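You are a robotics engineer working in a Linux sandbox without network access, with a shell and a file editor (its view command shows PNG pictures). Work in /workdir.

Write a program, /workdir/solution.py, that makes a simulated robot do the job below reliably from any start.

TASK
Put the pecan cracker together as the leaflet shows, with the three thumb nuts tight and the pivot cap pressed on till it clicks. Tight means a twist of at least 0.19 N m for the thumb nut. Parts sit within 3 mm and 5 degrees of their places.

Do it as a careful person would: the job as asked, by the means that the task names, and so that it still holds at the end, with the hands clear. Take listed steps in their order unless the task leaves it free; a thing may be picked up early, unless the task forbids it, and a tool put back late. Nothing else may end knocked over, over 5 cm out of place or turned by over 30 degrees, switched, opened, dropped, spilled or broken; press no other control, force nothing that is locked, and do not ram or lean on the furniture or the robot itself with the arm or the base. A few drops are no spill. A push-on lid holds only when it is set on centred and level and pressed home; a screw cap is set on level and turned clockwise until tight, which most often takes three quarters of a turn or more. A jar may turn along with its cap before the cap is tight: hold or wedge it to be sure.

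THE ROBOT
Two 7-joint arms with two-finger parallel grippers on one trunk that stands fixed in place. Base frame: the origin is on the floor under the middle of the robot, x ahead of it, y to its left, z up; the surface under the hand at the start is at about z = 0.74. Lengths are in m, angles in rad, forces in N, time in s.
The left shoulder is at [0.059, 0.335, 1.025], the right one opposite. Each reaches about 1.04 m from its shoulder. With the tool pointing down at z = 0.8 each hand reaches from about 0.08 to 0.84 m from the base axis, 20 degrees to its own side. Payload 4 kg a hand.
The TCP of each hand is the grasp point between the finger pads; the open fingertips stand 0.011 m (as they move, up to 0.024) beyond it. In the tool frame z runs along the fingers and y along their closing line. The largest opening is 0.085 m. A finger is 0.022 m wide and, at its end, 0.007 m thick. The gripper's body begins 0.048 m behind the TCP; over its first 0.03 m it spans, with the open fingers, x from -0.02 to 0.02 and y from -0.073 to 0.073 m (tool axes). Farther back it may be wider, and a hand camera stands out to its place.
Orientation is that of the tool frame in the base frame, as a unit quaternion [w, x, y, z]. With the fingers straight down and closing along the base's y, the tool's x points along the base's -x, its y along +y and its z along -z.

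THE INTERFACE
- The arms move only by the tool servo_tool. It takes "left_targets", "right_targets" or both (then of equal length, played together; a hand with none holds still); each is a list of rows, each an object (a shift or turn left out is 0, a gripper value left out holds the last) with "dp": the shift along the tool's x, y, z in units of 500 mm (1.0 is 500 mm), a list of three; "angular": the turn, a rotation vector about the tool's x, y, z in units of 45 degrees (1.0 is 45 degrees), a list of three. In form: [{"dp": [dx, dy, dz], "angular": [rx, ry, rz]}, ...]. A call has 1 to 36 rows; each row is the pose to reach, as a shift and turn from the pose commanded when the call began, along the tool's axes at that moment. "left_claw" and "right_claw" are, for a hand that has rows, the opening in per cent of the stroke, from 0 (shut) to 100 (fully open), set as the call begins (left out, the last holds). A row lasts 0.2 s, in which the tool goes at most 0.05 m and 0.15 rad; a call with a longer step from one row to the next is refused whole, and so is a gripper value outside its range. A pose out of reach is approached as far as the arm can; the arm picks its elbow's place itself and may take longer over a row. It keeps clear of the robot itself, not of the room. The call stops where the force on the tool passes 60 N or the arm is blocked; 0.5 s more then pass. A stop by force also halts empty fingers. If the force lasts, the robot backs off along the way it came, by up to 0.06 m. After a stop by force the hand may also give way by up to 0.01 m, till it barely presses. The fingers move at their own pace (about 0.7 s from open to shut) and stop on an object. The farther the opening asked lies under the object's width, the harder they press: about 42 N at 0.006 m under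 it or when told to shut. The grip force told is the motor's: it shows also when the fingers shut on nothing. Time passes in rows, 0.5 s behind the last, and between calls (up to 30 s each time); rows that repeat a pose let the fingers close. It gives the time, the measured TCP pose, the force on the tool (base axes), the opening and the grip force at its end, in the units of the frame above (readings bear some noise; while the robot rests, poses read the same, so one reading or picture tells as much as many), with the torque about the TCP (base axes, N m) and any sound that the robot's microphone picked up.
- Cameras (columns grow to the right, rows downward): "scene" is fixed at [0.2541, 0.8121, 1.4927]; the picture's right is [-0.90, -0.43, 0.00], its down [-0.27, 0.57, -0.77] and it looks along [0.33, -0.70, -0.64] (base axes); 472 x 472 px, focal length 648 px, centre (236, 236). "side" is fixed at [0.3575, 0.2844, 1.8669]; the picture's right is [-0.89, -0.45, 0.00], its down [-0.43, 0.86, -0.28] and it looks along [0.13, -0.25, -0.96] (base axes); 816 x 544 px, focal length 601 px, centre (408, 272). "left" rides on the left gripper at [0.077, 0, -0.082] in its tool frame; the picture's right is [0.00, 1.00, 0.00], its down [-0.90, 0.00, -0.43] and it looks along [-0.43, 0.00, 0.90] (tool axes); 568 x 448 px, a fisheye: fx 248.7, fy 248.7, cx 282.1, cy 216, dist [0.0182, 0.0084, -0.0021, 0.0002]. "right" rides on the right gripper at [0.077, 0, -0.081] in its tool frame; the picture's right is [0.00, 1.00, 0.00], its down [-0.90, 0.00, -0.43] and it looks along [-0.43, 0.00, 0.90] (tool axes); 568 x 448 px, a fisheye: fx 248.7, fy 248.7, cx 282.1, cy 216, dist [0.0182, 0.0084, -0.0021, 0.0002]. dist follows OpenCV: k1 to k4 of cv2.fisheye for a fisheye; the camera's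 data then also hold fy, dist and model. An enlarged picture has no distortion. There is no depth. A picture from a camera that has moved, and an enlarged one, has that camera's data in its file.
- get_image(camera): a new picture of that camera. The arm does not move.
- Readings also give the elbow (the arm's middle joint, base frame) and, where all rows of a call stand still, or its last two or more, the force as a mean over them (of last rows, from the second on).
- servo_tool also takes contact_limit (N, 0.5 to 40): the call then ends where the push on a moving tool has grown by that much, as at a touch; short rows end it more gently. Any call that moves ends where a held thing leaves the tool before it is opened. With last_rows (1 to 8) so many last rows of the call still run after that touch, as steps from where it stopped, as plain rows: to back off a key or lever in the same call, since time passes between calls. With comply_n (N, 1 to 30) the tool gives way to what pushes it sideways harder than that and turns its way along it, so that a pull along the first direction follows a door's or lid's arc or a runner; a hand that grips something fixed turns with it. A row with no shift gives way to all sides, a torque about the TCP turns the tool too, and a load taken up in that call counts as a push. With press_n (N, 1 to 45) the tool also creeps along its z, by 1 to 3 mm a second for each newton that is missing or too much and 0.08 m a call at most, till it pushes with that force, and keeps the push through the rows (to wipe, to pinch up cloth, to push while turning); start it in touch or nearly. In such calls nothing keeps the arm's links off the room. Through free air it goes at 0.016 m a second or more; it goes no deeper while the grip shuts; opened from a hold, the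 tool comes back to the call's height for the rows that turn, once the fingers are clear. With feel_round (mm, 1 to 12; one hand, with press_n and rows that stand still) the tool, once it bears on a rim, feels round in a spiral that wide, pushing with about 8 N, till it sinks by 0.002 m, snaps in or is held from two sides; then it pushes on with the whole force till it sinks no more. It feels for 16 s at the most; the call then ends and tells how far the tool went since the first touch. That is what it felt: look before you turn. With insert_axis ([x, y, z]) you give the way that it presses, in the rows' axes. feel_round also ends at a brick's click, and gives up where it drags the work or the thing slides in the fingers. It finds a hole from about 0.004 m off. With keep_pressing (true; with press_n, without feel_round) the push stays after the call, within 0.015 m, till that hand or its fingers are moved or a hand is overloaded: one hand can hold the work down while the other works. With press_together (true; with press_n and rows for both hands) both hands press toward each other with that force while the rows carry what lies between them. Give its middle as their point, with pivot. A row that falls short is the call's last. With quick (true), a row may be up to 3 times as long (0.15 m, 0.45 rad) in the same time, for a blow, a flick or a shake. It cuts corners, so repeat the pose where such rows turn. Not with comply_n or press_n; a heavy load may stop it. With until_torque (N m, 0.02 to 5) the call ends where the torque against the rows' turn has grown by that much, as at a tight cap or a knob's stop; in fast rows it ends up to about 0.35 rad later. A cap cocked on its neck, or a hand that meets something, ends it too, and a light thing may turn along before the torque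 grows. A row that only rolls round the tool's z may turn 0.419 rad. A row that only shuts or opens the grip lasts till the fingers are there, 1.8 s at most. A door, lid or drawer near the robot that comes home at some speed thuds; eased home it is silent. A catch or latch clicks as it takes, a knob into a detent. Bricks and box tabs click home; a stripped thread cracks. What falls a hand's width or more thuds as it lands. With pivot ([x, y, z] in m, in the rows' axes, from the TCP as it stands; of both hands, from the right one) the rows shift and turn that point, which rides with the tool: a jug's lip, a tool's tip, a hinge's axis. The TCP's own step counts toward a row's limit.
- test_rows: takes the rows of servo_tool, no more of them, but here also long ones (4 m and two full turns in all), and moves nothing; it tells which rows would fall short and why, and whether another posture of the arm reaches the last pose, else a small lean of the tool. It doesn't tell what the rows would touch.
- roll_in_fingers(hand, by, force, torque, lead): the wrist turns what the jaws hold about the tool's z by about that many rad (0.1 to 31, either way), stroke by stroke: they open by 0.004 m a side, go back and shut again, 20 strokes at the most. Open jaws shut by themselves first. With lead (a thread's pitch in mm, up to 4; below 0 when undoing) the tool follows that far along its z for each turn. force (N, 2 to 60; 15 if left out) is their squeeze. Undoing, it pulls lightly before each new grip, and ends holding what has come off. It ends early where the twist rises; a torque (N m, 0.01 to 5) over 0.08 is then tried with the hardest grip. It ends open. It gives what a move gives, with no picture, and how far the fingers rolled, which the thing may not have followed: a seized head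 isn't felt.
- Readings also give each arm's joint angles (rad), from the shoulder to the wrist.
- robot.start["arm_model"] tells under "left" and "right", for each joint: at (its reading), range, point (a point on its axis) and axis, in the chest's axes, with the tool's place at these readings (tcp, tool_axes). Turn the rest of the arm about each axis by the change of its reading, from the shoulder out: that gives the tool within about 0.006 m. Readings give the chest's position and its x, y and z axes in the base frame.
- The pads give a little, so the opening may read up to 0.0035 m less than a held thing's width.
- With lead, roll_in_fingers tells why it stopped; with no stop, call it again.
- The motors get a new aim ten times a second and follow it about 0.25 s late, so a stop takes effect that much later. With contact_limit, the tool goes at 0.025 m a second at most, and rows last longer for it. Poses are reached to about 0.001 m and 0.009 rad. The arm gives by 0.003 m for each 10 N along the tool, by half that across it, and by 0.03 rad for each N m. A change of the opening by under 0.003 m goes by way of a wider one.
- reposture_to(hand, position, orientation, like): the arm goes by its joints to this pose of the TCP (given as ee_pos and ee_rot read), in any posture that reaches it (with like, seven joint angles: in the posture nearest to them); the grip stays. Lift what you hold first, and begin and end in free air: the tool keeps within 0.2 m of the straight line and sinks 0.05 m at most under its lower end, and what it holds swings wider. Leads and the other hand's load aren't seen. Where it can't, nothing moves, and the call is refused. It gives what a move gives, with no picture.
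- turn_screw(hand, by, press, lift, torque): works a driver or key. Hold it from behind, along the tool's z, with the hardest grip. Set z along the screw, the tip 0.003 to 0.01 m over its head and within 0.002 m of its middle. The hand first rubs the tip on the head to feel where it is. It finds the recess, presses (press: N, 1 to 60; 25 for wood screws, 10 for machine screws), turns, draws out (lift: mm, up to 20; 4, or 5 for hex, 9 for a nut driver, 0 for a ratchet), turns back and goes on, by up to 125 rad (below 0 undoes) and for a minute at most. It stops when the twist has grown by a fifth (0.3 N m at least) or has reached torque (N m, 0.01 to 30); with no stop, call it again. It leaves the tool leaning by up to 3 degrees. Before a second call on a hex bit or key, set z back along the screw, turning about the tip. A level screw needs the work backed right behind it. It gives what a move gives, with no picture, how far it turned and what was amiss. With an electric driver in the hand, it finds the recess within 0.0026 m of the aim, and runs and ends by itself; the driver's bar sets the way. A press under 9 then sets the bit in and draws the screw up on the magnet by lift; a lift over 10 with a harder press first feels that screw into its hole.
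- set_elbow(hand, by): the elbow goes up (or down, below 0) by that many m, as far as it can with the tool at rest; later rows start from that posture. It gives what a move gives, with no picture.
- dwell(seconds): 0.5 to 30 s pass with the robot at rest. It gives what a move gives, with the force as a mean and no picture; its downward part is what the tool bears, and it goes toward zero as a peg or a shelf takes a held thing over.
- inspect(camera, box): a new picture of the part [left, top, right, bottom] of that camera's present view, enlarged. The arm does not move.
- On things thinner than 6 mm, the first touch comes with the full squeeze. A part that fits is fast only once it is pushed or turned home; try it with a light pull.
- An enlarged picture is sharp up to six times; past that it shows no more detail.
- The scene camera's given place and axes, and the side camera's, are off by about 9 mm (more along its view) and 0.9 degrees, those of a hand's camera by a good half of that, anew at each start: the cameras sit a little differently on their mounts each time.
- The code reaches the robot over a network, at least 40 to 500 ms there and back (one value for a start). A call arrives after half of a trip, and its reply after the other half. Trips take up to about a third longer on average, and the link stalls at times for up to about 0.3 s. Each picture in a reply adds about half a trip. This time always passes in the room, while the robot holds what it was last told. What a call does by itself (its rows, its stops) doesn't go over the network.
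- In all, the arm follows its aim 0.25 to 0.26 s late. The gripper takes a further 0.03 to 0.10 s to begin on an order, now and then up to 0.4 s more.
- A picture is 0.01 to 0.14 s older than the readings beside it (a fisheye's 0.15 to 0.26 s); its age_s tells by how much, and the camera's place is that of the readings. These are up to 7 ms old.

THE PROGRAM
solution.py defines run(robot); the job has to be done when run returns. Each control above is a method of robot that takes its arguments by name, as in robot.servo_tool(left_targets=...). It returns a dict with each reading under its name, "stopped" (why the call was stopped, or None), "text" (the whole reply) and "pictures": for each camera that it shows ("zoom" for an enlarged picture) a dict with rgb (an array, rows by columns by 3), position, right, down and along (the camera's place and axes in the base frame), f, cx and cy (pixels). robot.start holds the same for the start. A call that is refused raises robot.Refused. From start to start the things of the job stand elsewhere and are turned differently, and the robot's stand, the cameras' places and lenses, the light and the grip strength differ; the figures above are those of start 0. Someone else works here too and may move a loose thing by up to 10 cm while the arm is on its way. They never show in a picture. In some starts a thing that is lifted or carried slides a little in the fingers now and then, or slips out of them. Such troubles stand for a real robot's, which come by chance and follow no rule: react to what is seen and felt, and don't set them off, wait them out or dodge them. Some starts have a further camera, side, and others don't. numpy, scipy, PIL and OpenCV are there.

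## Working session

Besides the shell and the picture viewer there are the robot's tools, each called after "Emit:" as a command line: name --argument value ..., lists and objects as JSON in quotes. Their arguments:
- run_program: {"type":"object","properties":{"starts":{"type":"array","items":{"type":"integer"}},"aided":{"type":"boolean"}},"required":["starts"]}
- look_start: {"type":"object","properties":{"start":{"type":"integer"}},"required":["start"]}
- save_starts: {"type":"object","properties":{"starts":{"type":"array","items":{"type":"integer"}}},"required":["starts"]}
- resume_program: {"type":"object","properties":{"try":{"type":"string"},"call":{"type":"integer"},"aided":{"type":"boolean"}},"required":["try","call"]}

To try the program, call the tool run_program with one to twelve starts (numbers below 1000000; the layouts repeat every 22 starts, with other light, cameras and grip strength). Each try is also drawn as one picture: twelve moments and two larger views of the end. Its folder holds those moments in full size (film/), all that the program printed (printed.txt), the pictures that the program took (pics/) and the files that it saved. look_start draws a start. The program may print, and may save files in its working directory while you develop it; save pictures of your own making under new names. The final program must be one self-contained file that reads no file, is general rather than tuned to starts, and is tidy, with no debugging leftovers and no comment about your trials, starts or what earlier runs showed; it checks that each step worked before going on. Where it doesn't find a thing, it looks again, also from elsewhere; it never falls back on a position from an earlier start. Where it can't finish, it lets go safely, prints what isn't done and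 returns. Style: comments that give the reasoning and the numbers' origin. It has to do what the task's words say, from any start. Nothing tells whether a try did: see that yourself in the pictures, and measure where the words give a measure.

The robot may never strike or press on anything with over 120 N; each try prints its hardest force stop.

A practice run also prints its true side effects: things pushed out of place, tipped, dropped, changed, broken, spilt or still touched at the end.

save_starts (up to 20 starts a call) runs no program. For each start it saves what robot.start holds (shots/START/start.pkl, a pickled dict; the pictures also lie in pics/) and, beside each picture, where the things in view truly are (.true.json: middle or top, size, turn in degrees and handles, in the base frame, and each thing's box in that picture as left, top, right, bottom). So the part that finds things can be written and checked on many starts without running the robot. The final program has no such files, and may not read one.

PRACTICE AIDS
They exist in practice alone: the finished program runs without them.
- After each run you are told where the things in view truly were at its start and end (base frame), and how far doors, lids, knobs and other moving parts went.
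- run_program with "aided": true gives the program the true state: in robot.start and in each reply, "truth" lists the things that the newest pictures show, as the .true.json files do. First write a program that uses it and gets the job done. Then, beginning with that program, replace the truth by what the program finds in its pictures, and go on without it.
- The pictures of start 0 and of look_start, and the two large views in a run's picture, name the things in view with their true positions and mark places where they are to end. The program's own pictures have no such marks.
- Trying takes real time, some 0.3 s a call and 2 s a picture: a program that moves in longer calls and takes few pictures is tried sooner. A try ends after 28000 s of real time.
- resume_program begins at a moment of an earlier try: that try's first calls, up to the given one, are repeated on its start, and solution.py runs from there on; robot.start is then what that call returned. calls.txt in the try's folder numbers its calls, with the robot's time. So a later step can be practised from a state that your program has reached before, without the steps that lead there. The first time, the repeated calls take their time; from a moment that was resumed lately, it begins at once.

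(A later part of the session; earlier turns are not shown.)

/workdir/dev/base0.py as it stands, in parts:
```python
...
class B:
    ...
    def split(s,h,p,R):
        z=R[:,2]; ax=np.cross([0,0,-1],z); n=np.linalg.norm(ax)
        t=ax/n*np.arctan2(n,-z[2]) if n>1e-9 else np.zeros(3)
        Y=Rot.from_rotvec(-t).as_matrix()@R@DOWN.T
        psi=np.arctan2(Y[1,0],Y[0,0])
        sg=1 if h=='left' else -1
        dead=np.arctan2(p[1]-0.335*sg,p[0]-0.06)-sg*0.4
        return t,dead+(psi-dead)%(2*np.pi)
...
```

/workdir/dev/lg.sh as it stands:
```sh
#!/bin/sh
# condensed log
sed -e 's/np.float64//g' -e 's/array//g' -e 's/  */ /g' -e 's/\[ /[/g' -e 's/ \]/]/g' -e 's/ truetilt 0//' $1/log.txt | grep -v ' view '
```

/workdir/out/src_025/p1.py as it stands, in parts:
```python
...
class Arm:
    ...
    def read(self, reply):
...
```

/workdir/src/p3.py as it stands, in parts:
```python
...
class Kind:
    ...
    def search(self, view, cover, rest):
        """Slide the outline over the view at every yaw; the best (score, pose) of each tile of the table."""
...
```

Emit:
run_program --starts '[315,337,359,381,336,314,358,380]' --aided true

```text
start 315: the program ran to its end; ended at 1245 s after 401 calls; force stops 0; side effects: none; picture: runs/029_start315/film.png
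truly, at the start (base frame, m): cracker bed middle [0.668, 0.083, 0.769], turned 9.0 degrees; anvil block middle [0.551, 0.264, 0.753], turned -139.0 degrees; ram middle [0.456, 0.275, 0.76], turned -142.0 degrees; keeper plate middle [0.842, 0.373, 0.745], turned 134.0 degrees; cracker lever middle [0.791, -0.162, 0.76], turned -90.0 degrees; connecting bar middle [0.415, 0.069, 0.745], turned -101.0 degrees; shell guard middle [0.749, 0.291, 0.76], turned 15.0 degrees; thumb nut middle [0.482, 0.09, 0.747], turned -16.0 degrees; thumb nut middle [0.659, -0.197, 0.747], turned -97.0 degrees; thumb nut middle [0.688, -0.275, 0.747], turned 33.0 degrees; pivot cap middle [0.649, -0.115, 0.748], turned 147.0 degrees; parts tray middle [0.55, -0.19, 0.745], turned -90.0 degrees
truly, at the end (base frame, m): cracker bed middle [0.623, 0.08, 0.769], turned 27.0 degrees; anvil block middle [0.522, 0.042, 0.767], turned 27.0 degrees; ram middle [0.611, 0.087, 0.774], turned 26.0 degrees; keeper plate middle [0.61, 0.085, 0.78], turned 27.0 degrees; cracker lever middle [0.765, 0.145, 0.774], turned 27.0 degrees; connecting bar middle [0.667, 0.114, 0.779], turned 27.0 degrees; shell guard middle [0.565, 0.063, 0.774], turned -153.0 degrees; thumb nut middle [0.517, 0.039, 0.787], turned 85.0 degrees; thumb nut middle [0.596, 0.111, 0.792], turned 63.0 degrees; thumb nut middle [0.621, 0.061, 0.792], turned -161.0 degrees; pivot cap middle [0.706, 0.101, 0.783], turned -163.0 degrees
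Trouble: the fingers didn't close on the cap.
The cracker is assembled.

start 337: the program ran to its end; ended at 1430 s after 428 calls; force stops 0; side effects: none; picture: runs/029_start337/film.png
truly, at the start (base frame, m): cracker bed middle [0.668, 0.083, 0.769], turned 9.0 degrees; anvil block middle [0.551, 0.265, 0.753], turned -139.0 degrees; ram middle [0.456, 0.276, 0.76], turned -142.0 degrees; keeper plate middle [0.842, 0.373, 0.745], turned 134.0 degrees; cracker lever middle [0.791, -0.161, 0.76], turned -90.0 degrees; connecting bar middle [0.415, 0.069, 0.745], turned -101.0 degrees; shell guard middle [0.749, 0.291, 0.76], turned 15.0 degrees; thumb nut middle [0.482, 0.09, 0.747], turned -16.0 degrees; thumb nut middle [0.659, -0.196, 0.747], turned -97.0 degrees; thumb nut middle [0.688, -0.275, 0.747], turned 33.0 degrees; pivot cap middle [0.649, -0.115, 0.748], turned 147.0 degrees; parts tray middle [0.55, -0.19, 0.745], turned -90.0 degrees
truly, at the end (base frame, m): cracker bed middle [0.626, 0.081, 0.769], turned 26.0 degrees; anvil block middle [0.524, 0.045, 0.767], turned 26.0 degrees; ram middle [0.614, 0.088, 0.774], turned 26.0 degrees; keeper plate middle [0.612, 0.088, 0.78], turned 26.0 degrees; cracker lever middle [0.768, 0.145, 0.774], turned 26.0 degrees; connecting bar middle [0.67, 0.115, 0.779], turned 26.0 degrees; shell guard middle [0.567, 0.065, 0.774], turned -154.0 degrees; thumb nut middle [0.519, 0.042, 0.787], turned 41.0 degrees; thumb nut middle [0.599, 0.112, 0.792], turned 61.0 degrees; thumb nut middle [0.624, 0.062, 0.792], turned -167.0 degrees; pivot cap middle [0.709, 0.101, 0.783], turned 174.0 degrees
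Trouble: the ram slipped out of the fingers.
Trouble: the bar slipped out of the fingers.
The cracker is assembled.

start 359: the program ran to its end; ended at 1259 s after 422 calls; force stops 0; side effects: none; picture: runs/029_start359/film.png
truly, at the start (base frame, m): cracker bed middle [0.668, 0.083, 0.769], turned 9.0 degrees; anvil block middle [0.551, 0.264, 0.753], turned -139.0 degrees; ram middle [0.456, 0.275, 0.76], turned -142.0 degrees; keeper plate middle [0.842, 0.373, 0.745], turned 134.0 degrees; cracker lever middle [0.791, -0.162, 0.76], turned -90.0 degrees; connecting bar middle [0.415, 0.069, 0.745], turned -101.0 degrees; shell guard middle [0.749, 0.291, 0.76], turned 15.0 degrees; thumb nut middle [0.482, 0.09, 0.747], turned -16.0 degrees; thumb nut middle [0.659, -0.197, 0.747], turned -97.0 degrees; thumb nut middle [0.688, -0.275, 0.747], turned 33.0 degrees; pivot cap middle [0.649, -0.115, 0.748], turned 147.0 degrees; parts tray middle [0.55, -0.19, 0.745], turned -90.0 degrees
truly, at the end (base frame, m): cracker bed middle [0.625, 0.081, 0.769], turned 25.0 degrees; anvil block middle [0.523, 0.047, 0.767], turned 25.0 degrees; ram middle [0.613, 0.089, 0.774], turned 25.0 degrees; keeper plate middle [0.611, 0.088, 0.78], turned 25.0 degrees; cracker lever middle [0.768, 0.143, 0.774], turned 25.0 degrees; connecting bar middle [0.669, 0.115, 0.779], turned 25.0 degrees; shell guard middle [0.566, 0.066, 0.774], turned -155.0 degrees; thumb nut middle [0.518, 0.044, 0.787], turned 100.0 degrees; thumb nut middle [0.599, 0.113, 0.792], turned 58.0 degrees; thumb nut middle [0.623, 0.062, 0.792], turned -168.0 degrees; pivot cap middle [0.709, 0.1, 0.783], turned 173.0 degrees
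Trouble: the ram has slid too far in the fingers.
The cracker is assembled.

start 381: the program ran to its end; ended at 1221 s after 373 calls; force stops 0; side effects: none; picture: runs/029_start381/film.png
truly, at the start (base frame, m): cracker bed middle [0.668, 0.083, 0.769], turned 9.0 degrees; anvil block middle [0.551, 0.265, 0.753], turned -139.0 degrees; ram middle [0.456, 0.276, 0.76], turned -142.0 degrees; keeper plate middle [0.842, 0.373, 0.745], turned 134.0 degrees; cracker lever middle [0.791, -0.161, 0.76], turned -90.0 degrees; connecting bar middle [0.415, 0.069, 0.745], turned -101.0 degrees; shell guard middle [0.749, 0.291, 0.76], turned 15.0 degrees; thumb nut middle [0.482, 0.09, 0.747], turned -16.0 degrees; thumb nut middle [0.659, -0.196, 0.747], turned -97.0 degrees; thumb nut middle [0.688, -0.275, 0.747], turned 33.0 degrees; pivot cap middle [0.649, -0.115, 0.748], turned 147.0 degrees; parts tray middle [0.55, -0.19, 0.745], turned -90.0 degrees
truly, at the end (base frame, m): cracker bed middle [0.626, 0.08, 0.769], turned 26.0 degrees; anvil block middle [0.525, 0.044, 0.767], turned 26.0 degrees; ram middle [0.614, 0.088, 0.774], turned 25.0 degrees; keeper plate middle [0.612, 0.086, 0.78], turned 26.0 degrees; cracker lever middle [0.768, 0.144, 0.774], turned 26.0 degrees; connecting bar middle [0.67, 0.115, 0.779], turned 26.0 degrees; shell guard middle [0.567, 0.065, 0.774], turned -154.0 degrees; thumb nut middle [0.519, 0.042, 0.787], turned 83.0 degrees; thumb nut middle [0.599, 0.112, 0.792], turned 63.0 degrees; thumb nut middle [0.624, 0.062, 0.792], turned -162.0 degrees; pivot cap middle [0.709, 0.101, 0.783], turned 173.0 degrees
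The cracker is assembled.

start 336: the program ran to its end; ended at 1234 s after 375 calls; force stops 0; side effects: none; picture: runs/029_start336/film.png
truly, at the start (base frame, m): cracker bed middle [0.629, -0.004, 0.769], turned 10.0 degrees; anvil block middle [0.515, 0.276, 0.753], turned -2.0 degrees; ram middle [0.574, 0.143, 0.76], turned 44.0 degrees; keeper plate middle [0.627, 0.4, 0.745], turned 149.0 degrees; cracker lever middle [0.744, -0.341, 0.76], turned -118.0 degrees; connecting bar middle [0.581, -0.485, 0.745], turned -55.0 degrees; shell guard middle [0.68, 0.211, 0.76], turned 151.0 degrees; thumb nut middle [0.564, -0.301, 0.751], turned -29.0 degrees; thumb nut middle [0.751, -0.191, 0.747], turned -88.0 degrees; thumb nut middle [0.437, -0.295, 0.747], turned -41.0 degrees; pivot cap middle [0.34, -0.137, 0.748], turned 71.0 degrees; parts tray middle [0.555, -0.241, 0.745], turned -84.0 degrees
truly, at the end (base frame, m): cracker bed middle [0.599, -0.007, 0.769], turned 20.0 degrees; anvil block middle [0.493, -0.032, 0.767], turned 20.0 degrees; ram middle [0.587, 0.001, 0.774], turned 19.0 degrees; keeper plate middle [0.586, 0.001, 0.78], turned -160.0 degrees; cracker lever middle [0.747, 0.042, 0.774], turned 20.0 degrees; connecting bar middle [0.646, 0.022, 0.779], turned 21.0 degrees; shell guard middle [0.538, -0.016, 0.774], turned 20.0 degrees; thumb nut middle [0.488, -0.034, 0.787], turned -150.0 degrees; thumb nut middle [0.576, 0.027, 0.792], turned 27.0 degrees; thumb nut middle [0.595, -0.026, 0.792], turned 14.0 degrees; pivot cap middle [0.684, 0.005, 0.783], turned -129.0 degrees; parts tray middle [0.555, -0.242, 0.745], turned -84.0 degrees
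The cracker is assembled.

start 314: the program ran to its end; ended at 1132 s after 353 calls; force stops 0; side effects: none; picture: runs/029_start314/film.png
truly, at the start (base frame, m): cracker bed middle [0.629, -0.005, 0.769], turned 10.0 degrees; anvil block middle [0.515, 0.276, 0.753], turned -2.0 degrees; ram middle [0.574, 0.143, 0.76], turned 44.0 degrees; keeper plate middle [0.628, 0.4, 0.745], turned 149.0 degrees; cracker lever middle [0.744, -0.341, 0.76], turned -118.0 degrees; connecting bar middle [0.581, -0.486, 0.745], turned -55.0 degrees; shell guard middle [0.68, 0.211, 0.76], turned 151.0 degrees; thumb nut middle [0.564, -0.301, 0.751], turned -29.0 degrees; thumb nut middle [0.751, -0.191, 0.747], turned -88.0 degrees; thumb nut middle [0.436, -0.296, 0.747], turned -41.0 degrees; pivot cap middle [0.34, -0.137, 0.748], turned 71.0 degrees; parts tray middle [0.555, -0.242, 0.745], turned -84.0 degrees
truly, at the end (base frame, m): cracker bed middle [0.599, -0.007, 0.769], turned 21.0 degrees; anvil block middle [0.495, -0.035, 0.767], turned 21.0 degrees; ram middle [0.587, 0.001, 0.774], turned 21.0 degrees; keeper plate middle [0.586, 0.0, 0.78], turned -159.0 degrees; cracker lever middle [0.745, 0.045, 0.774], turned 22.0 degrees; connecting bar middle [0.645, 0.023, 0.779], turned 22.0 degrees; shell guard middle [0.539, -0.018, 0.774], turned 22.0 degrees; thumb nut middle [0.489, -0.037, 0.787], turned -51.0 degrees; thumb nut middle [0.575, 0.027, 0.792], turned -70.0 degrees; thumb nut middle [0.595, -0.025, 0.792], turned 72.0 degrees; pivot cap middle [0.684, 0.007, 0.783], turned -31.0 degrees; parts tray middle [0.555, -0.242, 0.745], turned -84.0 degrees
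The cracker is assembled.

start 358: the program ran to its end; ended at 1285 s after 390 calls; force stops 0; side effects: none; picture: runs/029_start358/film.png
truly, at the start (base frame, m): cracker bed middle [0.629, -0.005, 0.769], turned 10.0 degrees; anvil block middle [0.515, 0.276, 0.753], turned -2.0 degrees; ram middle [0.574, 0.143, 0.76], turned 44.0 degrees; keeper plate middle [0.628, 0.4, 0.745], turned 149.0 degrees; cracker lever middle [0.744, -0.341, 0.76], turned -118.0 degrees; connecting bar middle [0.581, -0.486, 0.745], turned -55.0 degrees; shell guard middle [0.68, 0.211, 0.76], turned 151.0 degrees; thumb nut middle [0.564, -0.301, 0.751], turned -29.0 degrees; thumb nut middle [0.751, -0.191, 0.747], turned -88.0 degrees; thumb nut middle [0.436, -0.296, 0.747], turned -41.0 degrees; pivot cap middle [0.34, -0.137, 0.748], turned 71.0 degrees; parts tray middle [0.555, -0.242, 0.745], turned -84.0 degrees; leaflet middle [0.915, 0.037, 0.873], turned -96.0 degrees
truly, at the end (base frame, m): cracker bed middle [0.6, -0.005, 0.769], turned 20.0 degrees; anvil block middle [0.496, -0.032, 0.767], turned 20.0 degrees; ram middle [0.589, 0.003, 0.774], turned 22.0 degrees; keeper plate middle [0.587, 0.003, 0.78], turned -160.0 degrees; cracker lever middle [0.748, 0.045, 0.774], turned 21.0 degrees; connecting bar middle [0.647, 0.025, 0.779], turned 20.0 degrees; shell guard middle [0.54, -0.015, 0.774], turned 20.0 degrees; thumb nut middle [0.49, -0.034, 0.787], turned 63.0 degrees; thumb nut middle [0.577, 0.029, 0.792], turned 29.0 degrees; thumb nut middle [0.596, -0.024, 0.792], turned -145.0 degrees; pivot cap middle [0.685, 0.007, 0.783], turned -132.0 degrees; parts tray middle [0.555, -0.242, 0.745], turned -84.0 degrees
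The cracker is assembled.

start 380: the program ran to its end; ended at 1132 s after 368 calls; force stops 0; side effects: none; picture: runs/029_start380/film.png
truly, at the start (base frame, m): cracker bed middle [0.629, -0.004, 0.769], turned 10.0 degrees; anvil block middle [0.515, 0.276, 0.753], turned -2.0 degrees; ram middle [0.574, 0.143, 0.76], turned 44.0 degrees; keeper plate middle [0.627, 0.4, 0.745], turned 149.0 degrees; cracker lever middle [0.744, -0.341, 0.76], turned -118.0 degrees; connecting bar middle [0.581, -0.485, 0.745], turned -55.0 degrees; shell guard middle [0.68, 0.211, 0.76], turned 151.0 degrees; thumb nut middle [0.564, -0.301, 0.751], turned -29.0 degrees; thumb nut middle [0.751, -0.191, 0.747], turned -88.0 degrees; thumb nut middle [0.437, -0.295, 0.747], turned -41.0 degrees; pivot cap middle [0.34, -0.137, 0.748], turned 71.0 degrees; parts tray middle [0.555, -0.241, 0.745], turned -84.0 degrees
truly, at the end (base frame, m): cracker bed middle [0.6, -0.006, 0.769], turned 22.0 degrees; anvil block middle [0.496, -0.034, 0.767], turned 21.0 degrees; ram middle [0.588, 0.003, 0.774], turned 22.0 degrees; keeper plate middle [0.586, 0.001, 0.78], turned -159.0 degrees; cracker lever middle [0.746, 0.047, 0.774], turned 22.0 degrees; connecting bar middle [0.646, 0.026, 0.779], turned 21.0 degrees; shell guard middle [0.54, -0.017, 0.774], turned 21.0 degrees; thumb nut middle [0.49, -0.036, 0.787], turned 132.0 degrees; thumb nut middle [0.576, 0.027, 0.792], turned 71.0 degrees; thumb nut middle [0.596, -0.025, 0.792], turned 79.0 degrees; pivot cap middle [0.684, 0.008, 0.783], turned -125.0 degrees; parts tray middle [0.555, -0.241, 0.745], turned -84.0 degrees
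Trouble: the guard isn't where it was.
The cracker is assembled.
```

```bash
cd /workdir; cp -r src out/src_029; python dev/sum.py 029; for s in 315 358; do dev/lg.sh runs/029_start$s | grep -A14 'DRAG_BED' | cut -c1-220; done; dev/lg.sh runs/029_start315 | grep -B14 "didn't close" | cut -c1-220
```

```text
314(L6) |anv l0/0 i |nut r0/0 i w33 |ram l0/0 i |kee l1/0 i |nut r0/0 i w35 |nut r0/0 i w30 |lev r0/0> l0/4 i |cap r0/0 i <snap> |bar r0/0 i |gua l0/0 i END1505 G35
315(L7) |anv l0/0 i |nut l0/0 i w47 |ram l0/0 i |kee l0/17> l1/0 i |nut r0/8 i w41 |nut r0/4 i w37 |lev r0/28> l0/0 i |cap l0/4 !!1420[fingers didn't close on cap] S |cap l0/8 i <snap> |bar SHOVE i SHOVE i l0/0 l0/0 i |gua l0/0 i END1667 G38
336(L6) |anv l0/0 i |nut r0/0 i w30 |ram l0/0 i |kee l1/0 i |nut r0/0 i w27 w27 w32 |nut r0/0 i w29 |lev r0/4 i |cap r0/0 i <snap> |bar SHOVE i r0/0 i |gua l0/0 i END1609 G29
337(L7) |anv l0/0 i |nut l0/0 i w46 |ram l0/0 !!630[ram slipped out of fingers] S |ram l0/0 i |kee l0/17> l1/0 ^ i |nut r0/8 i w35 |nut r0/4 i w36 |lev r2/17> l0/0 ^ i |cap l0/4 i <snap> |bar SHOVE i l0/0 !!1671[bar slipped out of fingers] S |bar l0/0 l0/0 l0/0 i |gua l0/0 i END1826 G40
358(L6) |anv l0/0 i |nut r0/0 i w25 w33 |ram l0/0 i SHOVE i |kee l1/0 i i |nut r0/0 i w30 |nut r0/0 i w34 |lev r0/0> l0/4 i SHOVE i |cap r0/4 i <snap> |bar r0/0 i |gua l0/0 i i END1663 G32
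359(L7) |anv l0/0 i |nut l0/0 i w32 |ram l0/0 !!617[ram has slid too far in fingers] S |ram l0/0 i |kee l0/17> l1/0 ^ i |nut r0/8 i i i i w35 |nut r0/4 i w36 |lev r2/17> l0/0 ^ i |cap l0/4 i <snap> |bar SHOVE i l0/0 l0/0 i |gua l0/0 i END1699 G34
380(L6) |anv l0/0 i |nut r0/0 i w33 |ram l0/0 i |kee l1/0 i |nut r0/0 i w29 |nut r0/0 i w31 |lev r0/0> l0/4 i |cap l0/0 i <snap> |bar r0/0 i |gua l0/0 !!1461[guard isn't where it was] S |gua l0/0 i END1546 G38
381(L7) |anv l0/0 i |nut l0/0 i w34 |ram l0/0 i |kee l0/17> l1/0 i |nut r0/8 i w43 |nut r0/4 i w04 w35 |lev r0/28> l0/0 i |cap l0/4 i <snap> |bar l0/0 l0/0 i |gua l0/0 i END1652 G39
1291 DRAG_BED call 271
1296 play l 22 t=924 goal [651.8 116.3 846.1] off [-0.42 -0.19 0.13] 0.4 open 85.3 G0 F [-0.1 -0.2 -0.2] M [-0.02 -0.03 -0.04] q567 0.1 1.2 1.0 
1298 fit#49 see_bed bed v [38] q 0.93 seen 1.40 moved [1.32 0.54 0.35] [-0.04 0.09 0.11] lean 0.1 err [0.44 -0.44 0.35] yaw -0
1300 play l 2 t=926 goal [653.1 116.8 826.3] off [-0.15 0.07 0.64] 0.3 open 49.2 G0 F [-0.4 0. -0.4] M [0.08 -0.02 0.05] q567 0.1 1.1 1.0 
1302 play l 13 t=929 goal [653.1 116.8 786.3] off [0.05 0.07 -0.66] 0.3 open 49.2 G0 F [0.2 0. -0.4] M [0. 0.02 0.01] q567 0.1 1.1 1.0 conta=8 
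1304 play l 3 t=930 goal [653.2 116.8 786.2] off [-0.46 0.07 -0.58] 0.2 open 31.8 G38 F [-1.9 -0.3 -0.3] M [-0.04 -0.22 0.14] q567 0.1 1.1 1.0 
1317 play l 31 t=937 goal [597.6 102.5 785.4] off [11.13 7.71 1.68] 1.7 open 33.7 G38 F [16.3 7. 0.2] M [-0.03 -0.1 -0.84] q567 0.0 0.9 0.7 conta=40 
1322 play l 9 t=940 goal [586.4 94.8 785.4] off [11.46 11.92 1.88] 1.5 open 32.5 G38 F [15.3 11.6 -0.8] M [-0.27 0.03 -0.92] q567 -0.0 0.9 0.7 conta=20 
1325 play l 7 t=942 goal [597.9 106.7 787.3] off [0. 0.2 0.1] 0.7 open 32.2 G38 F [0.3 -0.2 0.1] M [0.28 -0.18 -0.03] q567 -0.0 0.9 0.7 
1327 play l 3 t=943 goal [597.9 106.8 787.3] off [-0.01 0.11 0.07] 0.3 open 40.7 G0 F [-0.4 -0.3 0.9] M [-0.02 0. -0.02] q567 -0.0 0.9 0.7 
1328 play l 4 t=945 goal [597.9 106.8 847.4] off [-0.8 -0.41 -0.26] 0.3 open 40.7 G0 F [1.1 1.1 -0.2] M [-0.02 0.03 -0.01] q567 -0.0 1.0 0.7 
1329 play l 3 t=946 goal [597.8 106.8 847.3] off [-0.71 -0.37 -0.33] 0.2 open 85.1 G0 F [0.5 -0.1 -0.4] M [0. -0.03 0.01] q567 -0.0 1.0 0.7 
1332 fit#50 see_bed bed v [39] q 0.92 seen 1.42 moved [-0.42 -0.49 0.15] [-0.06 0.03 -0.24] lean 0.1 err [0.56 -0.94 0.15] yaw -0
1332 PLAN lever right grip 0 tilt 28 cost 6.5 staged
1336 play l 18 t=952 goal [400. 450. 1080.] off [-0.1 1.1 -0.4] 0.3 open 85.1 G0 F [0. -0.2 -0.1] M [0.02 -0.01 -0.02] q567 0.1 1.4 2.7 
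1326 DRAG_BED call 284
1331 play r 20 t=992 goal [400. -450. 1080.] off [-1.9 1.5 0.7] 0.3 open 33.6 G0 F [0.7 -0.8 -0.2] M [-0.03 0.01 0.01] q567 0.2 1.4 2.6 
1334 play l 20 t=997 goal [613.1 29. 845.7] off [-1.53 0.15 -2.16] 0.3 open 84.7 G0 F [0.7 0.1 -0.1] M [0.03 -0.03 -0.01] q567 0.5 1.2 0.6 
1336 fit#51 see_bed bed v [38] q 0.92 seen 1.46 moved [0.8 0.14 0.07] [-0.01 -0.01 0.04] lean 0.0 err [0.89 0.12 0.07] yaw -0
1337 play l 2 t=999 goal [613.9 29.1 826.] off [-2.39 0.11 -0.47] 0.3 open 49.6 G0 F [-0.5 0.3 0.5] M [-0.01 0. 0.01] q567 0.5 1.2 0.6 
1340 play l 12 t=1003 goal [613.9 29.1 786.] off [-0.89 -0.99 0.23] 0.4 open 49.6 G0 F [-0.4 -0.2 -0.3] M [0.02 -0.01 0.03] q567 0.5 1.1 0.6 conta=8 
1342 play l 3 t=1005 goal [613.7 28.9 786.] off [-0.49 -0.81 0.38] 0.1 open 32.2 G31 F [0.5 0.2 0.6] M [0.01 0.4 -0.09] q567 0.5 1.1 0.6 
1350 play l 22 t=1010 goal [576.4 18.3 786.1] off [10.66 7.67 0.99] 1.6 open 33.3 G30 F [18. 6.8 -0.3] M [-0.16 -0.05 -1.03] q567 0.5 1.0 0.3 conta=40 
1354 play l 9 t=1013 goal [565.8 10.7 786.1] off [12.32 12.24 1.29] 1.4 open 33.1 G31 F [18.1 11.7 -0.1] M [0.06 -0.08 -0.59] q567 0.5 1.0 0.3 conta=20 
1358 play l 7 t=1015 goal [578.1 22.9 787.4] off [-0.1 0.3 0.] 0.9 open 32.8 G31 F [3.8 -0.1 0.1] M [-0.33 0.22 -0.54] q567 0.5 1.0 0.3 
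1360 play l 3 t=1017 goal [578.1 23. 787.4] off [-0.08 0.44 0.11] 0.7 open 40.8 G0 F [0.2 -0.2 0.] M [0. 0.02 0.01] q567 0.5 1.0 0.3 
1362 play l 4 t=1019 goal [578.1 23. 847.4] off [-0.16 -0.13 0.11] 0.2 open 40.8 G0 F [0. 0.5 0.3] M [0. -0.06 -0.01] q567 0.5 1.2 0.3 
1363 play l 3 t=1021 goal [578. 23. 847.4] off [-0.15 -0.01 -0.21] 0.2 open 85.1 G0 F [0.1 0. 0.3] M [-0.03 -0.02 0.03] q567 0.5 1.2 0.3 
1366 fit#52 see_bed bed v [39] q 0.87 seen 1.47 moved [-0.49 -0.04 -0.09] [-0.02 0.01 -1.67] lean 0.0 err [1.2 -0.4 -0.09] yaw 1
1371 PLAN lever right grip 0 tilt 0 cost 0.5 staged
1399 play l 27 t=1009 goal [731.1 113.1 778.9] off [-0.18 0.55 1.85] 0.3 open 12.0 G38 F [-3. 1.1 1.5] M [-0.03 -0.02 -0.02] q567 -0.6 1.4 -0.6 conta=10 
1401 play l 3 t=1010 goal [731.1 113.2 779.3] off [-0.17 0.35 1.43] 0.3 open 20.4 G0 F [-0.4 -0.6 -0.3] M [0.03 -0.01 0.01] q567 -0.6 1.4 -0.6 
1402 play l 4 t=1012 goal [731.1 113.3 839.5] off [-0.06 0.09 -0.44] 0.3 open 20.4 G0 F [-0.1 -0.7 -0.5] M [0.02 -0.01 0.03] q567 -0.6 1.5 -0.6 
1402 CHECK lever call 308
1403 play l 3 t=1014 goal [731.1 113.3 839.5] off [-0.06 -0.01 -0.57] 0.3 open 84.9 G0 F [0.6 0.3 -1.] M [0.01 -0.01 0.] q567 -0.6 1.5 -0.6 
1405 fit#58 see_bed bed v [45] q 0.91 seen 0.83 moved [0.2 -0.21 0.28] [0.02 -0.02 -0.06] lean 0.0 err [0.77 -1.01 0.28] yaw -0
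1405 fit#59 see_fitted lever v [45] q 0.89 seen 0.55 moved [0.39 -0.68 0.04] [-0.03 0.14 0.18] lean 0.1 err [-0.15 -0.07 0.36] yaw -0
1405 MOUNT cap call 310
1409 PLAN cap left grip 0 tilt 4 cost 3.8 direct
1414 play l 15 t=1021 goal [647.7 -115.1 827.2] off [-0.33 0.61 -0.35] 0.3 open 84.9 G0 F [1.1 -0.7 -0.6] M [0.03 -0.01 0.] q567 -0.4 1.5 0.1 
1416 fit#60 see_loose cap v [46] q 0.93 seen 0.14 moved [1.15 0.01 0.07] [-0. -0. -0.73] lean 0.0 err [0.56 -0.67 -0.23] yaw 0
1417 play l 2 t=1023 goal [648.9 -115.1 807.2] off [0.32 0.5 -0.82] 0.2 open 38.5 G0 F [0.2 0.4 -0.2] M [-0.01 0.02 -0.03] q567 -0.4 1.4 0.2 
1419 play l 12 t=1026 goal [648.9 -115.1 767.2] off [-0.48 0.1 -0.02] 0.1 open 38.5 G0 F [0. 0. 0.] M [0. 0. 0.04] q567 -0.5 1.3 0.2 conta=8 
1420 play l 3 t=1028 goal [648.8 -115.1 767.2] off [-0.41 0.08 -0.02] 0.1 open 0.0 G28 F [-0.2 0.3 -0.2] M [0.05 0.01 0.02] q567 -0.5 1.3 0.2 
1420 TROUBLE the fingers didn't close on the cap
```

View /workdir/runs/029_start381/film.png

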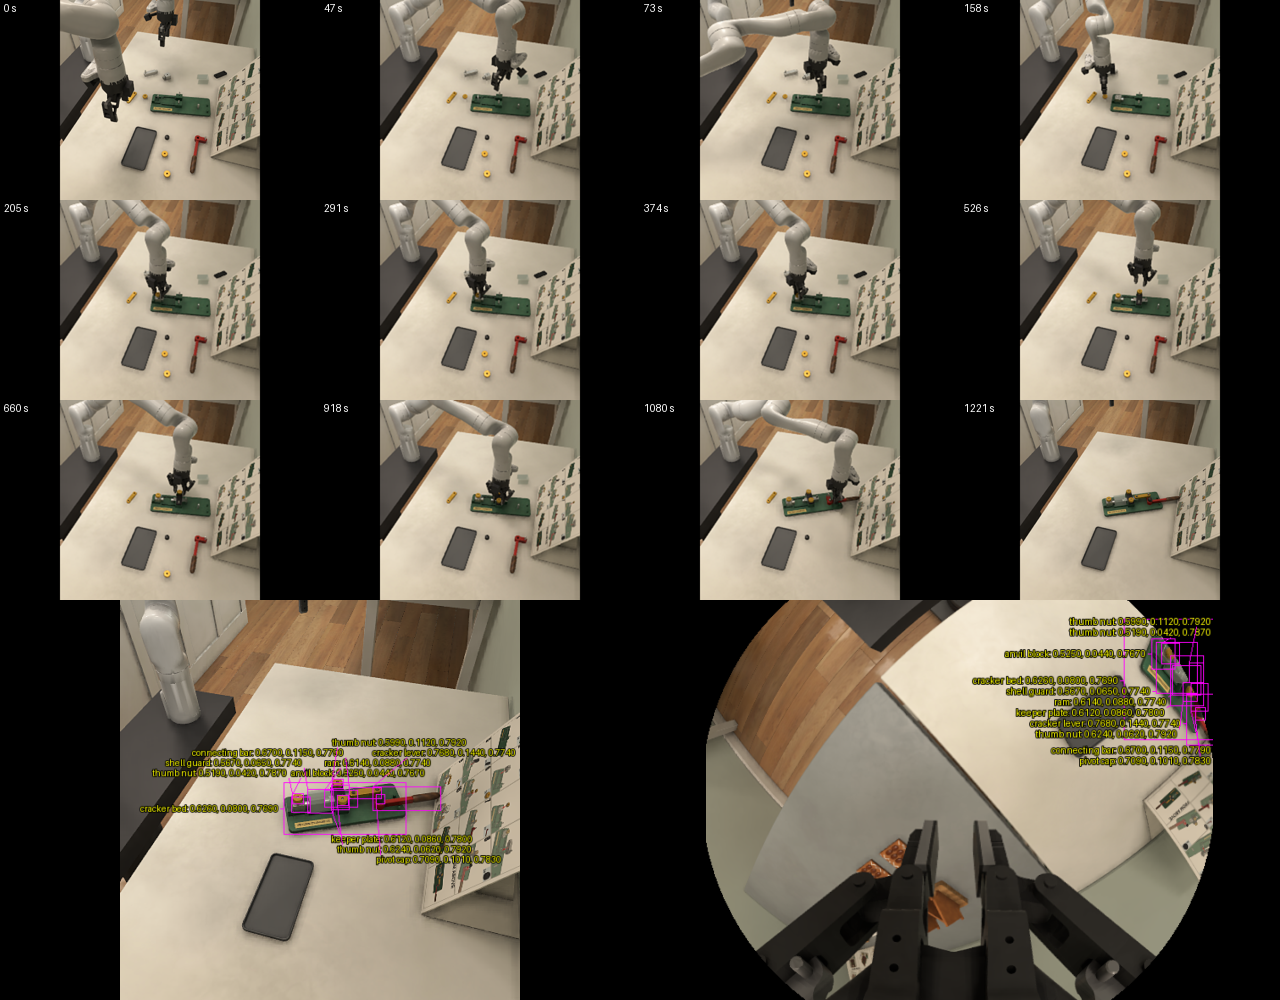

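```bash
cd /workdir; for s in 337 359 381; do echo == $s; dev/lg.sh runs/029_start$s | grep -E 'PLAN bar|see_loose bar|find bar|see_fitted bar|see_held bar|TROUBLE' | cut -c1-200; done; dev/lg.sh runs/029_start359 | awk '/PLAN nut right grip 0 tilt 8/{f=1} f{print; n++} n>34{exit}' | cut -c1-200
```

```text
== 337
 150 find bar ('0.76', ([415.63, 69.66, 744.84]), '78') err [0.68 0.9 -0.06] yaw 179
 630 TROUBLE the ram slipped out of the fingers
 683 find bar ('0.71', ([415.14, 69.25, 744.93]), '-102') err [0.09 0.01 0.03] yaw -1
1657 PLAN bar left grip 0 tilt 0 cost 0.5 direct
1663 fit#77 see_loose bar v [60] q 0.87 seen 0.26 moved [0.89 0.05 -0.18] [0.05 -0.01 0.37] lean 0.0 err [0.98 0.06 -0.15] yaw -0
1663 fit#78 see_loose bar v [60] q 0.86 seen 0.26 moved [0.95 0.24 -0.] [0.01 -0.01 0.37] lean 0.0 err [1.14 0.74 0.03] yaw 180
1671 TROUBLE the bar slipped out of the fingers
1718 find bar ('0.72', ([416.44, 69. , 744.93]), '-100') err [1.39 -0.25 0.03] yaw 1
1731 PLAN bar left grip 0 tilt 0 cost 0.5 direct
1738 fit#86 see_loose bar v [70] q 0.87 seen 0.26 moved [1. -0.26 -0.19] [0.04 -0.01 0.27] lean 0.0 err [0.39 -0.5 -0.16] yaw -0
1738 fit#87 see_loose bar v [70] q 0.87 seen 0.26 moved [1.06 -0.02 -0.] [0.01 -0. 0.28] lean 0.0 err [0.54 0.22 0.02] yaw 180
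1739 find bar ('0.84', ([417.37, 68.75, 744.62]), '-100') err [2.32 -0.49 -0.28] yaw 1
1739 PLAN bar left grip 0 tilt 0 cost 0.5 direct
1746 fit#88 see_loose bar v [71] q 0.83 seen 0.26 moved [0.21 0.53 -0.11] [-0.01 0. -0.03] lean 0.0 err [0.75 0.75 -0.09] yaw 180
1746 fit#89 see_loose bar v [71] q 0.96 seen 0.26 moved [0.16 0.23 -0.15] [-0.04 0.01 -0.04] lean 0.0 err [0.61 -0.04 -0.13] yaw -0
1746 find bar ('0.97', ([417.66, 69.24, 744.74]), '-100') err [2.62 -0.01 -0.16] yaw 1
1746 PLAN bar left grip 0 tilt 0 cost 0.5 direct
1752 fit#90 see_loose bar v [72] q 0.88 seen 0.26 moved [-0.35 -0.45 -0.17] [0.04 -0.01 0.01] lean 0.0 err [0.26 -0.49 -0.3] yaw -0
1752 fit#91 see_loose bar v [72] q 0.87 seen 0.26 moved [-0.29 -0.21 0.01] [0.01 -0. 0.03] lean 0.0 err [0.41 0.24 -0.11] yaw 180
1752 find bar ('0.85', ([417.24, 68.81, 744.62]), '-100') err [2.2 -0.43 -0.28] yaw 1
1768 fit#92 see_held bar v [73] q 0.87 seen 0.18 moved [-0.87 -0.52 -0.69] [-0.81 1.68 0.01] lean 2.0 err [-0.11 -0.49 1.83] yaw -0
1772 fit#94 see_held bar v [74] q 0.89 seen 0.18 moved [0.2 0.11 -0.29] [-0. -0.08 0.03] lean 0.1 err [0.81 -0.52 2.57] yaw 0 truetilt 2
1786 fit#97 see_fitted bar v [75] q 0.95 seen 0.22 moved [1.22 0.53 0.09] [-0.09 0.24 0.13] lean 0.3 err [1.25 0.63 0.07] yaw 0
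== 359
 113 find bar ('0.84', ([416.98, 69.96, 744.87]), '79') err [2.03 1.2 -0.03] yaw 180
 617 TROUBLE the ram has slid too far in the fingers
 680 find bar ('0.73', ([416.06, 69.69, 744.9]), '78') err [1.11 0.94 -0.] yaw 179
1607 PLAN bar left grip 0 tilt 0 cost 0.4 direct
1611 fit#129 see_loose bar v [64] q 0.82 seen 0.26 moved [0.43 0.52 -0.05] [-0.01 0. 0.56] lean 0.0 err [1.54 1.46 -0.06] yaw 180
1611 fit#130 see_loose bar v [64] q 0.96 seen 0.26 moved [0.36 0.16 -0.06] [-0.02 0.01 0.58] lean 0.0 err [1.37 0.61 -0.07] yaw -0
1611 PLAN bar left grip 0 tilt 0 cost 0.4 direct
1619 fit#131 see_loose bar v [65] q 0.93 seen 0.26 moved [-0.12 -0.21 -0.24] [0.05 -0.01 -0.01] lean 0.0 err [1.25 0.4 -0.3] yaw -0
1619 fit#132 see_loose bar v [65] q 0.88 seen 0.26 moved [-0.07 -0.11 -0.06] [0.01 -0.02 -0.08] lean 0.0 err [1.4 0.99 -0.13] yaw 180
1638 fit#133 see_held bar v [66] q 0.91 seen 0.18 moved [0.71 0.05 0.4] [-0.36 0.87 -0.05] lean 0.8 err [1.1 0.55 0.28] yaw -0
1642 fit#135 see_held bar v [67] q 0.92 seen 0.18 moved [-0.21 -0.14 0.37] [-0.11 0.25 0.05] lean 0.2 err [0.97 0.56 0.68] yaw 1 truetilt 1
1656 fit#138 see_fitted bar v [68] q 0.89 seen 0.23 moved [0.58 0.99 0.12] [-0.07 0.07 0.14] lean 0.1 err [1.57 1.38 0.06] yaw -0
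== 381
 140 find bar ('0.75', ([415.12, 68.19, 744.86]), '79') err [0.17 -0.57 -0.04] yaw 180
1555 PLAN bar left grip 0 tilt 0 cost 0.5 direct
1564 fit#69 see_loose bar v [51] q 0.85 seen 0.26 moved [0.35 0.09 -0.02] [0. -0.01 -0.04] lean 0.0 err [0.52 -0.48 -0.07] yaw 180
1564 fit#70 see_loose bar v [51] q 0.90 seen 0.26 moved [0.28 -0.08 -0.23] [0.05 -0.01 0.02] lean 0.1 err [0.35 -1.14 -0.28] yaw -0
1564 PLAN bar left grip 0 tilt 0 cost 0.5 direct
1572 fit#71 see_loose bar v [52] q 0.97 seen 0.26 moved [0.27 0.82 -0.11] [-0.05 0. 0.08] lean 0.1 err [0.62 -0.32 -0.39] yaw -0
1572 fit#72 see_loose bar v [52] q 0.79 seen 0.26 moved [0.31 1.06 -0.09] [-0.01 0. 0.05] lean 0.0 err [0.76 0.41 -0.36] yaw 180
1586 fit#73 see_held bar v [53] q 0.97 seen 0.18 moved [-0.59 -0.39 -0.08] [0.02 -0.02 0.18] lean 0.2 err [0.04 -0.51 -0.59] yaw 0
1590 fit#75 see_held bar v [54] q 0.97 seen 0.18 moved [0.07 0. 0.22] [0.02 0.12 0.07] lean 0.2 err [0.4 -0.98 0.26] yaw 0
1604 fit#78 see_fitted bar v [55] q 0.96 seen 0.24 moved [0.3 -0.55 -0.04] [0.08 -0.09 -0.06] lean 0.1 err [-0.1 -0.57 0.14] yaw 0
 830 PLAN nut right grip 0 tilt 8 cost 3.8 direct
 833 play l 25 t=541 goal [400. 450. 1080.] off [0.5 0.4 -0.4] 0.2 open 84.7 G0 F [-0.2 0.9 -0.9] M [-0.04 0.02 0.04] q567 0.3 1.4 2.5 
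 839 play r 40 t=550 goal [660.5 -194.4 828.8] off [0.6 0.47 -0.05] 0.2 open 85.0 G0 F [-0.1 -0.3 -0.4] M [0.01 -0.03 0.03] q567 0.1 1.3 -2.4 
 841 fit#89 see_loose nut v [39] q 0.88 seen 0.12 moved [-0.08 -1.4 -0.] [-0. -0. 1.91] lean 0.0 err [0.51 -0.28 -0.21] yaw 0
 842 play r 2 t=552 goal [660.4 -195.8 808.8] off [1.48 0.97 1.05] 0.2 open 43.1 G0 F [-0.4 -0.4 0.] M [0.01 -0.02 -0.01] q567 0.1 1.3 -2.4 
 844 play r 13 t=555 goal [660.4 -195.8 768.8] off [0.28 0.17 0.35] 0.2 open 43.1 G0 F [1.3 -0.6 -0.7] M [0.02 0. 0.] q567 0.1 1.2 -2.4 conta=8 
 846 play r 3 t=556 goal [660.5 -195.7 768.8] off [0.22 0.12 0.48] 0.2 open 25.6 G33 F [-0.7 -0.7 -0.2] M [0. 0.01 0.] q567 0.1 1.2 -2.4 
 846 INSERT nut call 179
 856 play r 31 t=563 goal [651.2 120.5 841.5] off [0.78 0.11 -0.19] 0.3 open 25.6 G33 F [0.6 0.6 -0.7] M [0.03 -0.01 0.03] q567 0.5 1.3 0.1 
 858 fit#90 see_held nut v [40] q 0.87 seen 0.09 moved [-1.15 -0.23 -0.28] [-0.53 0.2 0.03] lean 0.4 err [-0.08 0.03 -0.41] yaw 0 truetilt 1
 858 fit#91 see_bed bed v [40] q 0.71 seen 0.52 moved [-0.18 -0.66 0.47] [-0.04 -0.08 -0.02] lean 0.1 err [0.53 0.4 0.47] yaw -0
 860 play r 3 t=565 goal [652.1 119.9 832.9] off [0.2 0.33 0.6] 0.3 open 25.6 G33 F [0. -0.1 -1.] M [0. 0. -0.01] q567 0.5 1.3 0.1 
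 861 fit#92 see_held nut v [41] q 0.87 seen 0.09 moved [0.2 0.23 0.13] [0.19 -0.23 0.02] lean 0.5 err [-0.65 0.09 -0.3] yaw 0 truetilt 1
 862 fit#93 see_bed bed v [41] q 0.97 seen 0.21 moved [-0.49 0.04 -0.25] [0.01 -0.02 0.08] lean 0.0 err [0.04 0.44 -0.25] yaw -0
 866 play r 13 t=568 goal [651.6 119.7 818.4] off [-0.06 0.32 6.49] 0.3 open 25.6 G33 F [-2.7 -2. 7.3] M [-0.07 0.08 -0.01] q567 0.5 1.3 0.1 conta=10 
 868 play r 2 t=569 goal [651.6 119.7 824.6] off [0.14 0.12 -0.51] 0.4 open 25.6 G34 F [-0.6 -0.2 -0.8] M [-0.01 -0.01 -0.01] q567 0.5 1.3 0.1 
 869 play r 3 t=570 goal [651.6 119.7 832.1] off [-0.06 0.12 0.49] 0.4 open 25.6 G33 F [-0.1 -0.1 -0.4] M [0. 0.01 0.02] q567 0.5 1.3 0.1 
 871 fit#94 see_held nut v [42] q 0.88 seen 0.09 moved [-0.1 -0.15 0.11] [-1.17 1.03 0.03] lean 1.6 err [-0.74 0.67 -0.11] yaw 0 truetilt 2
 871 fit#95 see_bed bed v [42] q 0.97 seen 0.23 moved [0.3 0.14 -0.19] [0. -0.02 -0.01] lean 0.0 err [0.34 0.58 -0.19] yaw -0
 875 play r 12 t=574 goal [651.4 119.4 818.3] off [0.56 0.72 6.3] 0.5 open 25.6 G34 F [-2.6 -2. 6.4] M [-0.01 0.05 -0.03] q567 0.5 1.2 0.0 conta=10 
 877 play r 2 t=575 goal [651.4 119.4 824.7] off [1.96 -0.68 1.01] 0.3 open 25.1 G33 F [-0.3 -0.3 1.7] M [-0.03 0.01 -0.02] q567 0.5 1.2 0.0 
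 879 play r 3 t=576 goal [651.4 119.4 832.] off [0.16 0.02 -0.] 0.2 open 25.1 G32 F [-0.7 0. 0.] M [0.02 0.03 -0.01] q567 0.5 1.2 0.0 
 881 fit#96 see_held nut v [43] q 0.90 seen 0.08 moved [-0.71 -1. 0.17] [-0.3 0.27 -0.04] lean 0.3 err [-0.53 -0.34 -1.45] yaw 0
 881 fit#97 see_bed bed v [43] q 0.97 seen 0.19 moved [0.06 -0.02 -0.19] [0.01 -0.02 0.05] lean 0.0 err [0.41 0.57 -0.19] yaw -0
 885 play r 12 t=579 goal [652.8 121.1 818.3] off [-0.52 -0.78 6.46] 0.5 open 25.1 G33 F [-1.5 -1.5 0.] M [-0.04 0.02 0.] q567 0.5 1.2 0.0 conta=10 STOP row 11 (right hand): force on tool changed by a
 886 play r 2 t=580 goal [652.3 120.3 830.8] off [0.8 0.7 0.66] 0.3 open 25.1 G33 F [-0.2 -0.1 -0.4] M [0.01 0.01 0.01] q567 0.5 1.3 0.0 
 888 play r 3 t=581 goal [652. 120.2 831.8] off [0.06 0.3 0.06] 0.4 open 25.1 G33 F [-0.9 1. -0.2] M [-0.01 -0.03 -0.03] q567 0.5 1.2 0.0 
 889 fit#98 see_held nut v [44] q 0.94 seen 0.08 moved [0.05 0.07 0.2] [-0.19 0.15 -0.04] lean 0.5 err [-0.14 -0.03 -1.55] yaw 0
 890 fit#99 see_bed bed v [44] q 0.98 seen 0.17 moved [-0.09 0.14 -0.28] [0.01 -0.02 -0.02] lean 0.0 err [0.31 0.7 -0.28] yaw -0
 894 play r 12 t=585 goal [651. 119.3 817.6] off [-0.05 0.32 0.96] 0.4 open 25.1 G32 F [-0.8 -0.4 1.6] M [-0.02 -0.02 0.] q567 0.5 1.2 0.0 conta=10 
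 896 play r 3 t=586 goal [651. 119.4 817.9] off [0.07 -0.27 -0.49] 0.3 open 33.1 G0 F [0.2 -0.5 0.2] M [0.01 0.03 -0.02] q567 0.5 1.2 0.0 
 897 play r 4 t=587 goal [651. 119.3 877.8] off [-0.74 -0.11 0.42] 0.3 open 33.1 G0 F [0.8 -0.7 -0.5] M [-0.03 0.02 0.02] q567 0.5 1.3 0.1 
 897 TIGHTEN nut call 198
 905 play r 23 t=595 goal [400. -450. 1080.] off [-1.8 -0.5 -1.1] 0.2 open 33.1 G0 F [0. 0.5 -0.3] M [0. 0. 0.02] q567 0.5 1.5 2.3 
 910 play l 34 t=603 goal [652.2 121.7 871.4] off [-0.61 0.24 -0.99] 0.2 open 32.8 G0 F [0.5 0.5 -0.5] M [-0.03 -0.02 0.02] q567 0.0 1.2 -1.7 
```

```bash
cd /workdir; cat > dev/barm.py <<'EOF'
import glob,re,sys
name=sys.argv[1]
out=[]
for d in sorted(glob.glob('/workdir/runs/02[2-9]*')+glob.glob('/workdir/runs/03*')):
    try: L=open(d+'/log.txt').read().split('\n')
    except: continue
    V={}
    for l in L:
        m=re.search(r'see_loose %s v \[(\d+)\] q ([\d.]+).* yaw (-?\d+)'%name,l)
        if m: V.setdefault(m.group(1),[]).append((abs(int(m.group(3)))<20,float(m.group(2))))
    for v,c in V.items():
        if any(a for a,b in c) and not all(a for a,b in c): out.append((round(max(b for a,b in c if a)-max(b for a,b in c if not a),2),d[-12:],v))
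out.sort(); print(len(out),out[:22]); print([o[0] for o in out][22::4])
EOF
python dev/barm.py bar; python dev/barm.py ram; python dev/barm.py anvil
```

```text
39 [(0.0, '029_start337', '70'), (0.01, '026_start312', '73'), (0.01, '029_start337', '60'), (0.01, '029_start337', '72'), (0.04, '026_start319', '48'), (0.04, '026_start319', '57'), (0.05, '026_start309', '47'), (0.05, '029_start315', '61'), (0.05, '029_start359', '65'), (0.05, '029_start381', '51'), (0.06, '023_start222', '115'), (0.08, '026_start311', '51'), (0.08, '026_start318', '50'), (0.08, '027_start327', '59'), (0.09, '025_start236', '122'), (0.09, '026_start320', '63'), (0.1, '025_start241', '133'), (0.1, '029_start336', '48'), (0.11, '025_start225', '99'), (0.11, '026_start322', '60'), (0.12, '025_start220', '118'), (0.12, '025_start237', '139')]
[0.12, 0.13, 0.14, 0.15, 0.19]
56 [(0.02, '023_start222', '44'), (0.15, '027_start328', '20'), (0.2, '025_start220', '60'), (0.2, '025_start237', '69'), (0.2, '025_start241', '55'), (0.22, '025_start225', '51'), (0.22, '026_start322', '29'), (0.25, '027_start327', '20'), (0.26, '025_start220', '49'), (0.26, '025_start237', '67'), (0.26, '026_start322', '27'), (0.27, '023_start222', '53'), (0.27, '026_start309', '20'), (0.27, '026_start314', '28'), (0.27, '026_start321', '42'), (0.28, '025_start228', '42'), (0.28, '025_start237', '56'), (0.28, '026_start317', '21'), (0.28, '026_start323', '22'), (0.28, '027_start336', '20'), (0.28, '029_start381', '20'), (0.29, '026_start312', '22')]
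[0.29, 0.3, 0.31, 0.32, 0.33, 0.34, 0.35, 0.38, 0.39]
89 [(-0.11, '023_start220', '23'), (-0.05, '023_start225', '21'), (0.0, '023_start228', '23'), (0.0, '023_start237', '25'), (0.02, '023_start228', '24'), (0.02, '023_start228', '25'), (0.02, '025_start225', '12'), (0.03, '023_start222', '20'), (0.03, '023_start237', '23'), (0.04, '023_start220', '14'), (0.04, '023_start225', '12'), (0.04, '025_start237', '14'), (0.05, '023_start225', '29'), (0.05, '023_start236', '24'), (0.06, '023_start220', '32'), (0.06, '023_start236', '23'), (0.06, '023_start237', '26'), (0.06, '023_start238', '23'), (0.06, '023_start238', '24'), (0.06, '023_start241', '14'), (0.08, '025_start241', '14'), (0.09, '025_start236', '14')]
[0.1, 0.11, 0.11, 0.14, 0.16, 0.16, 0.17, 0.17, 0.18, 0.19, 0.2, 0.21, 0.21, 0.21, 0.22, 0.22, 0.23]
```

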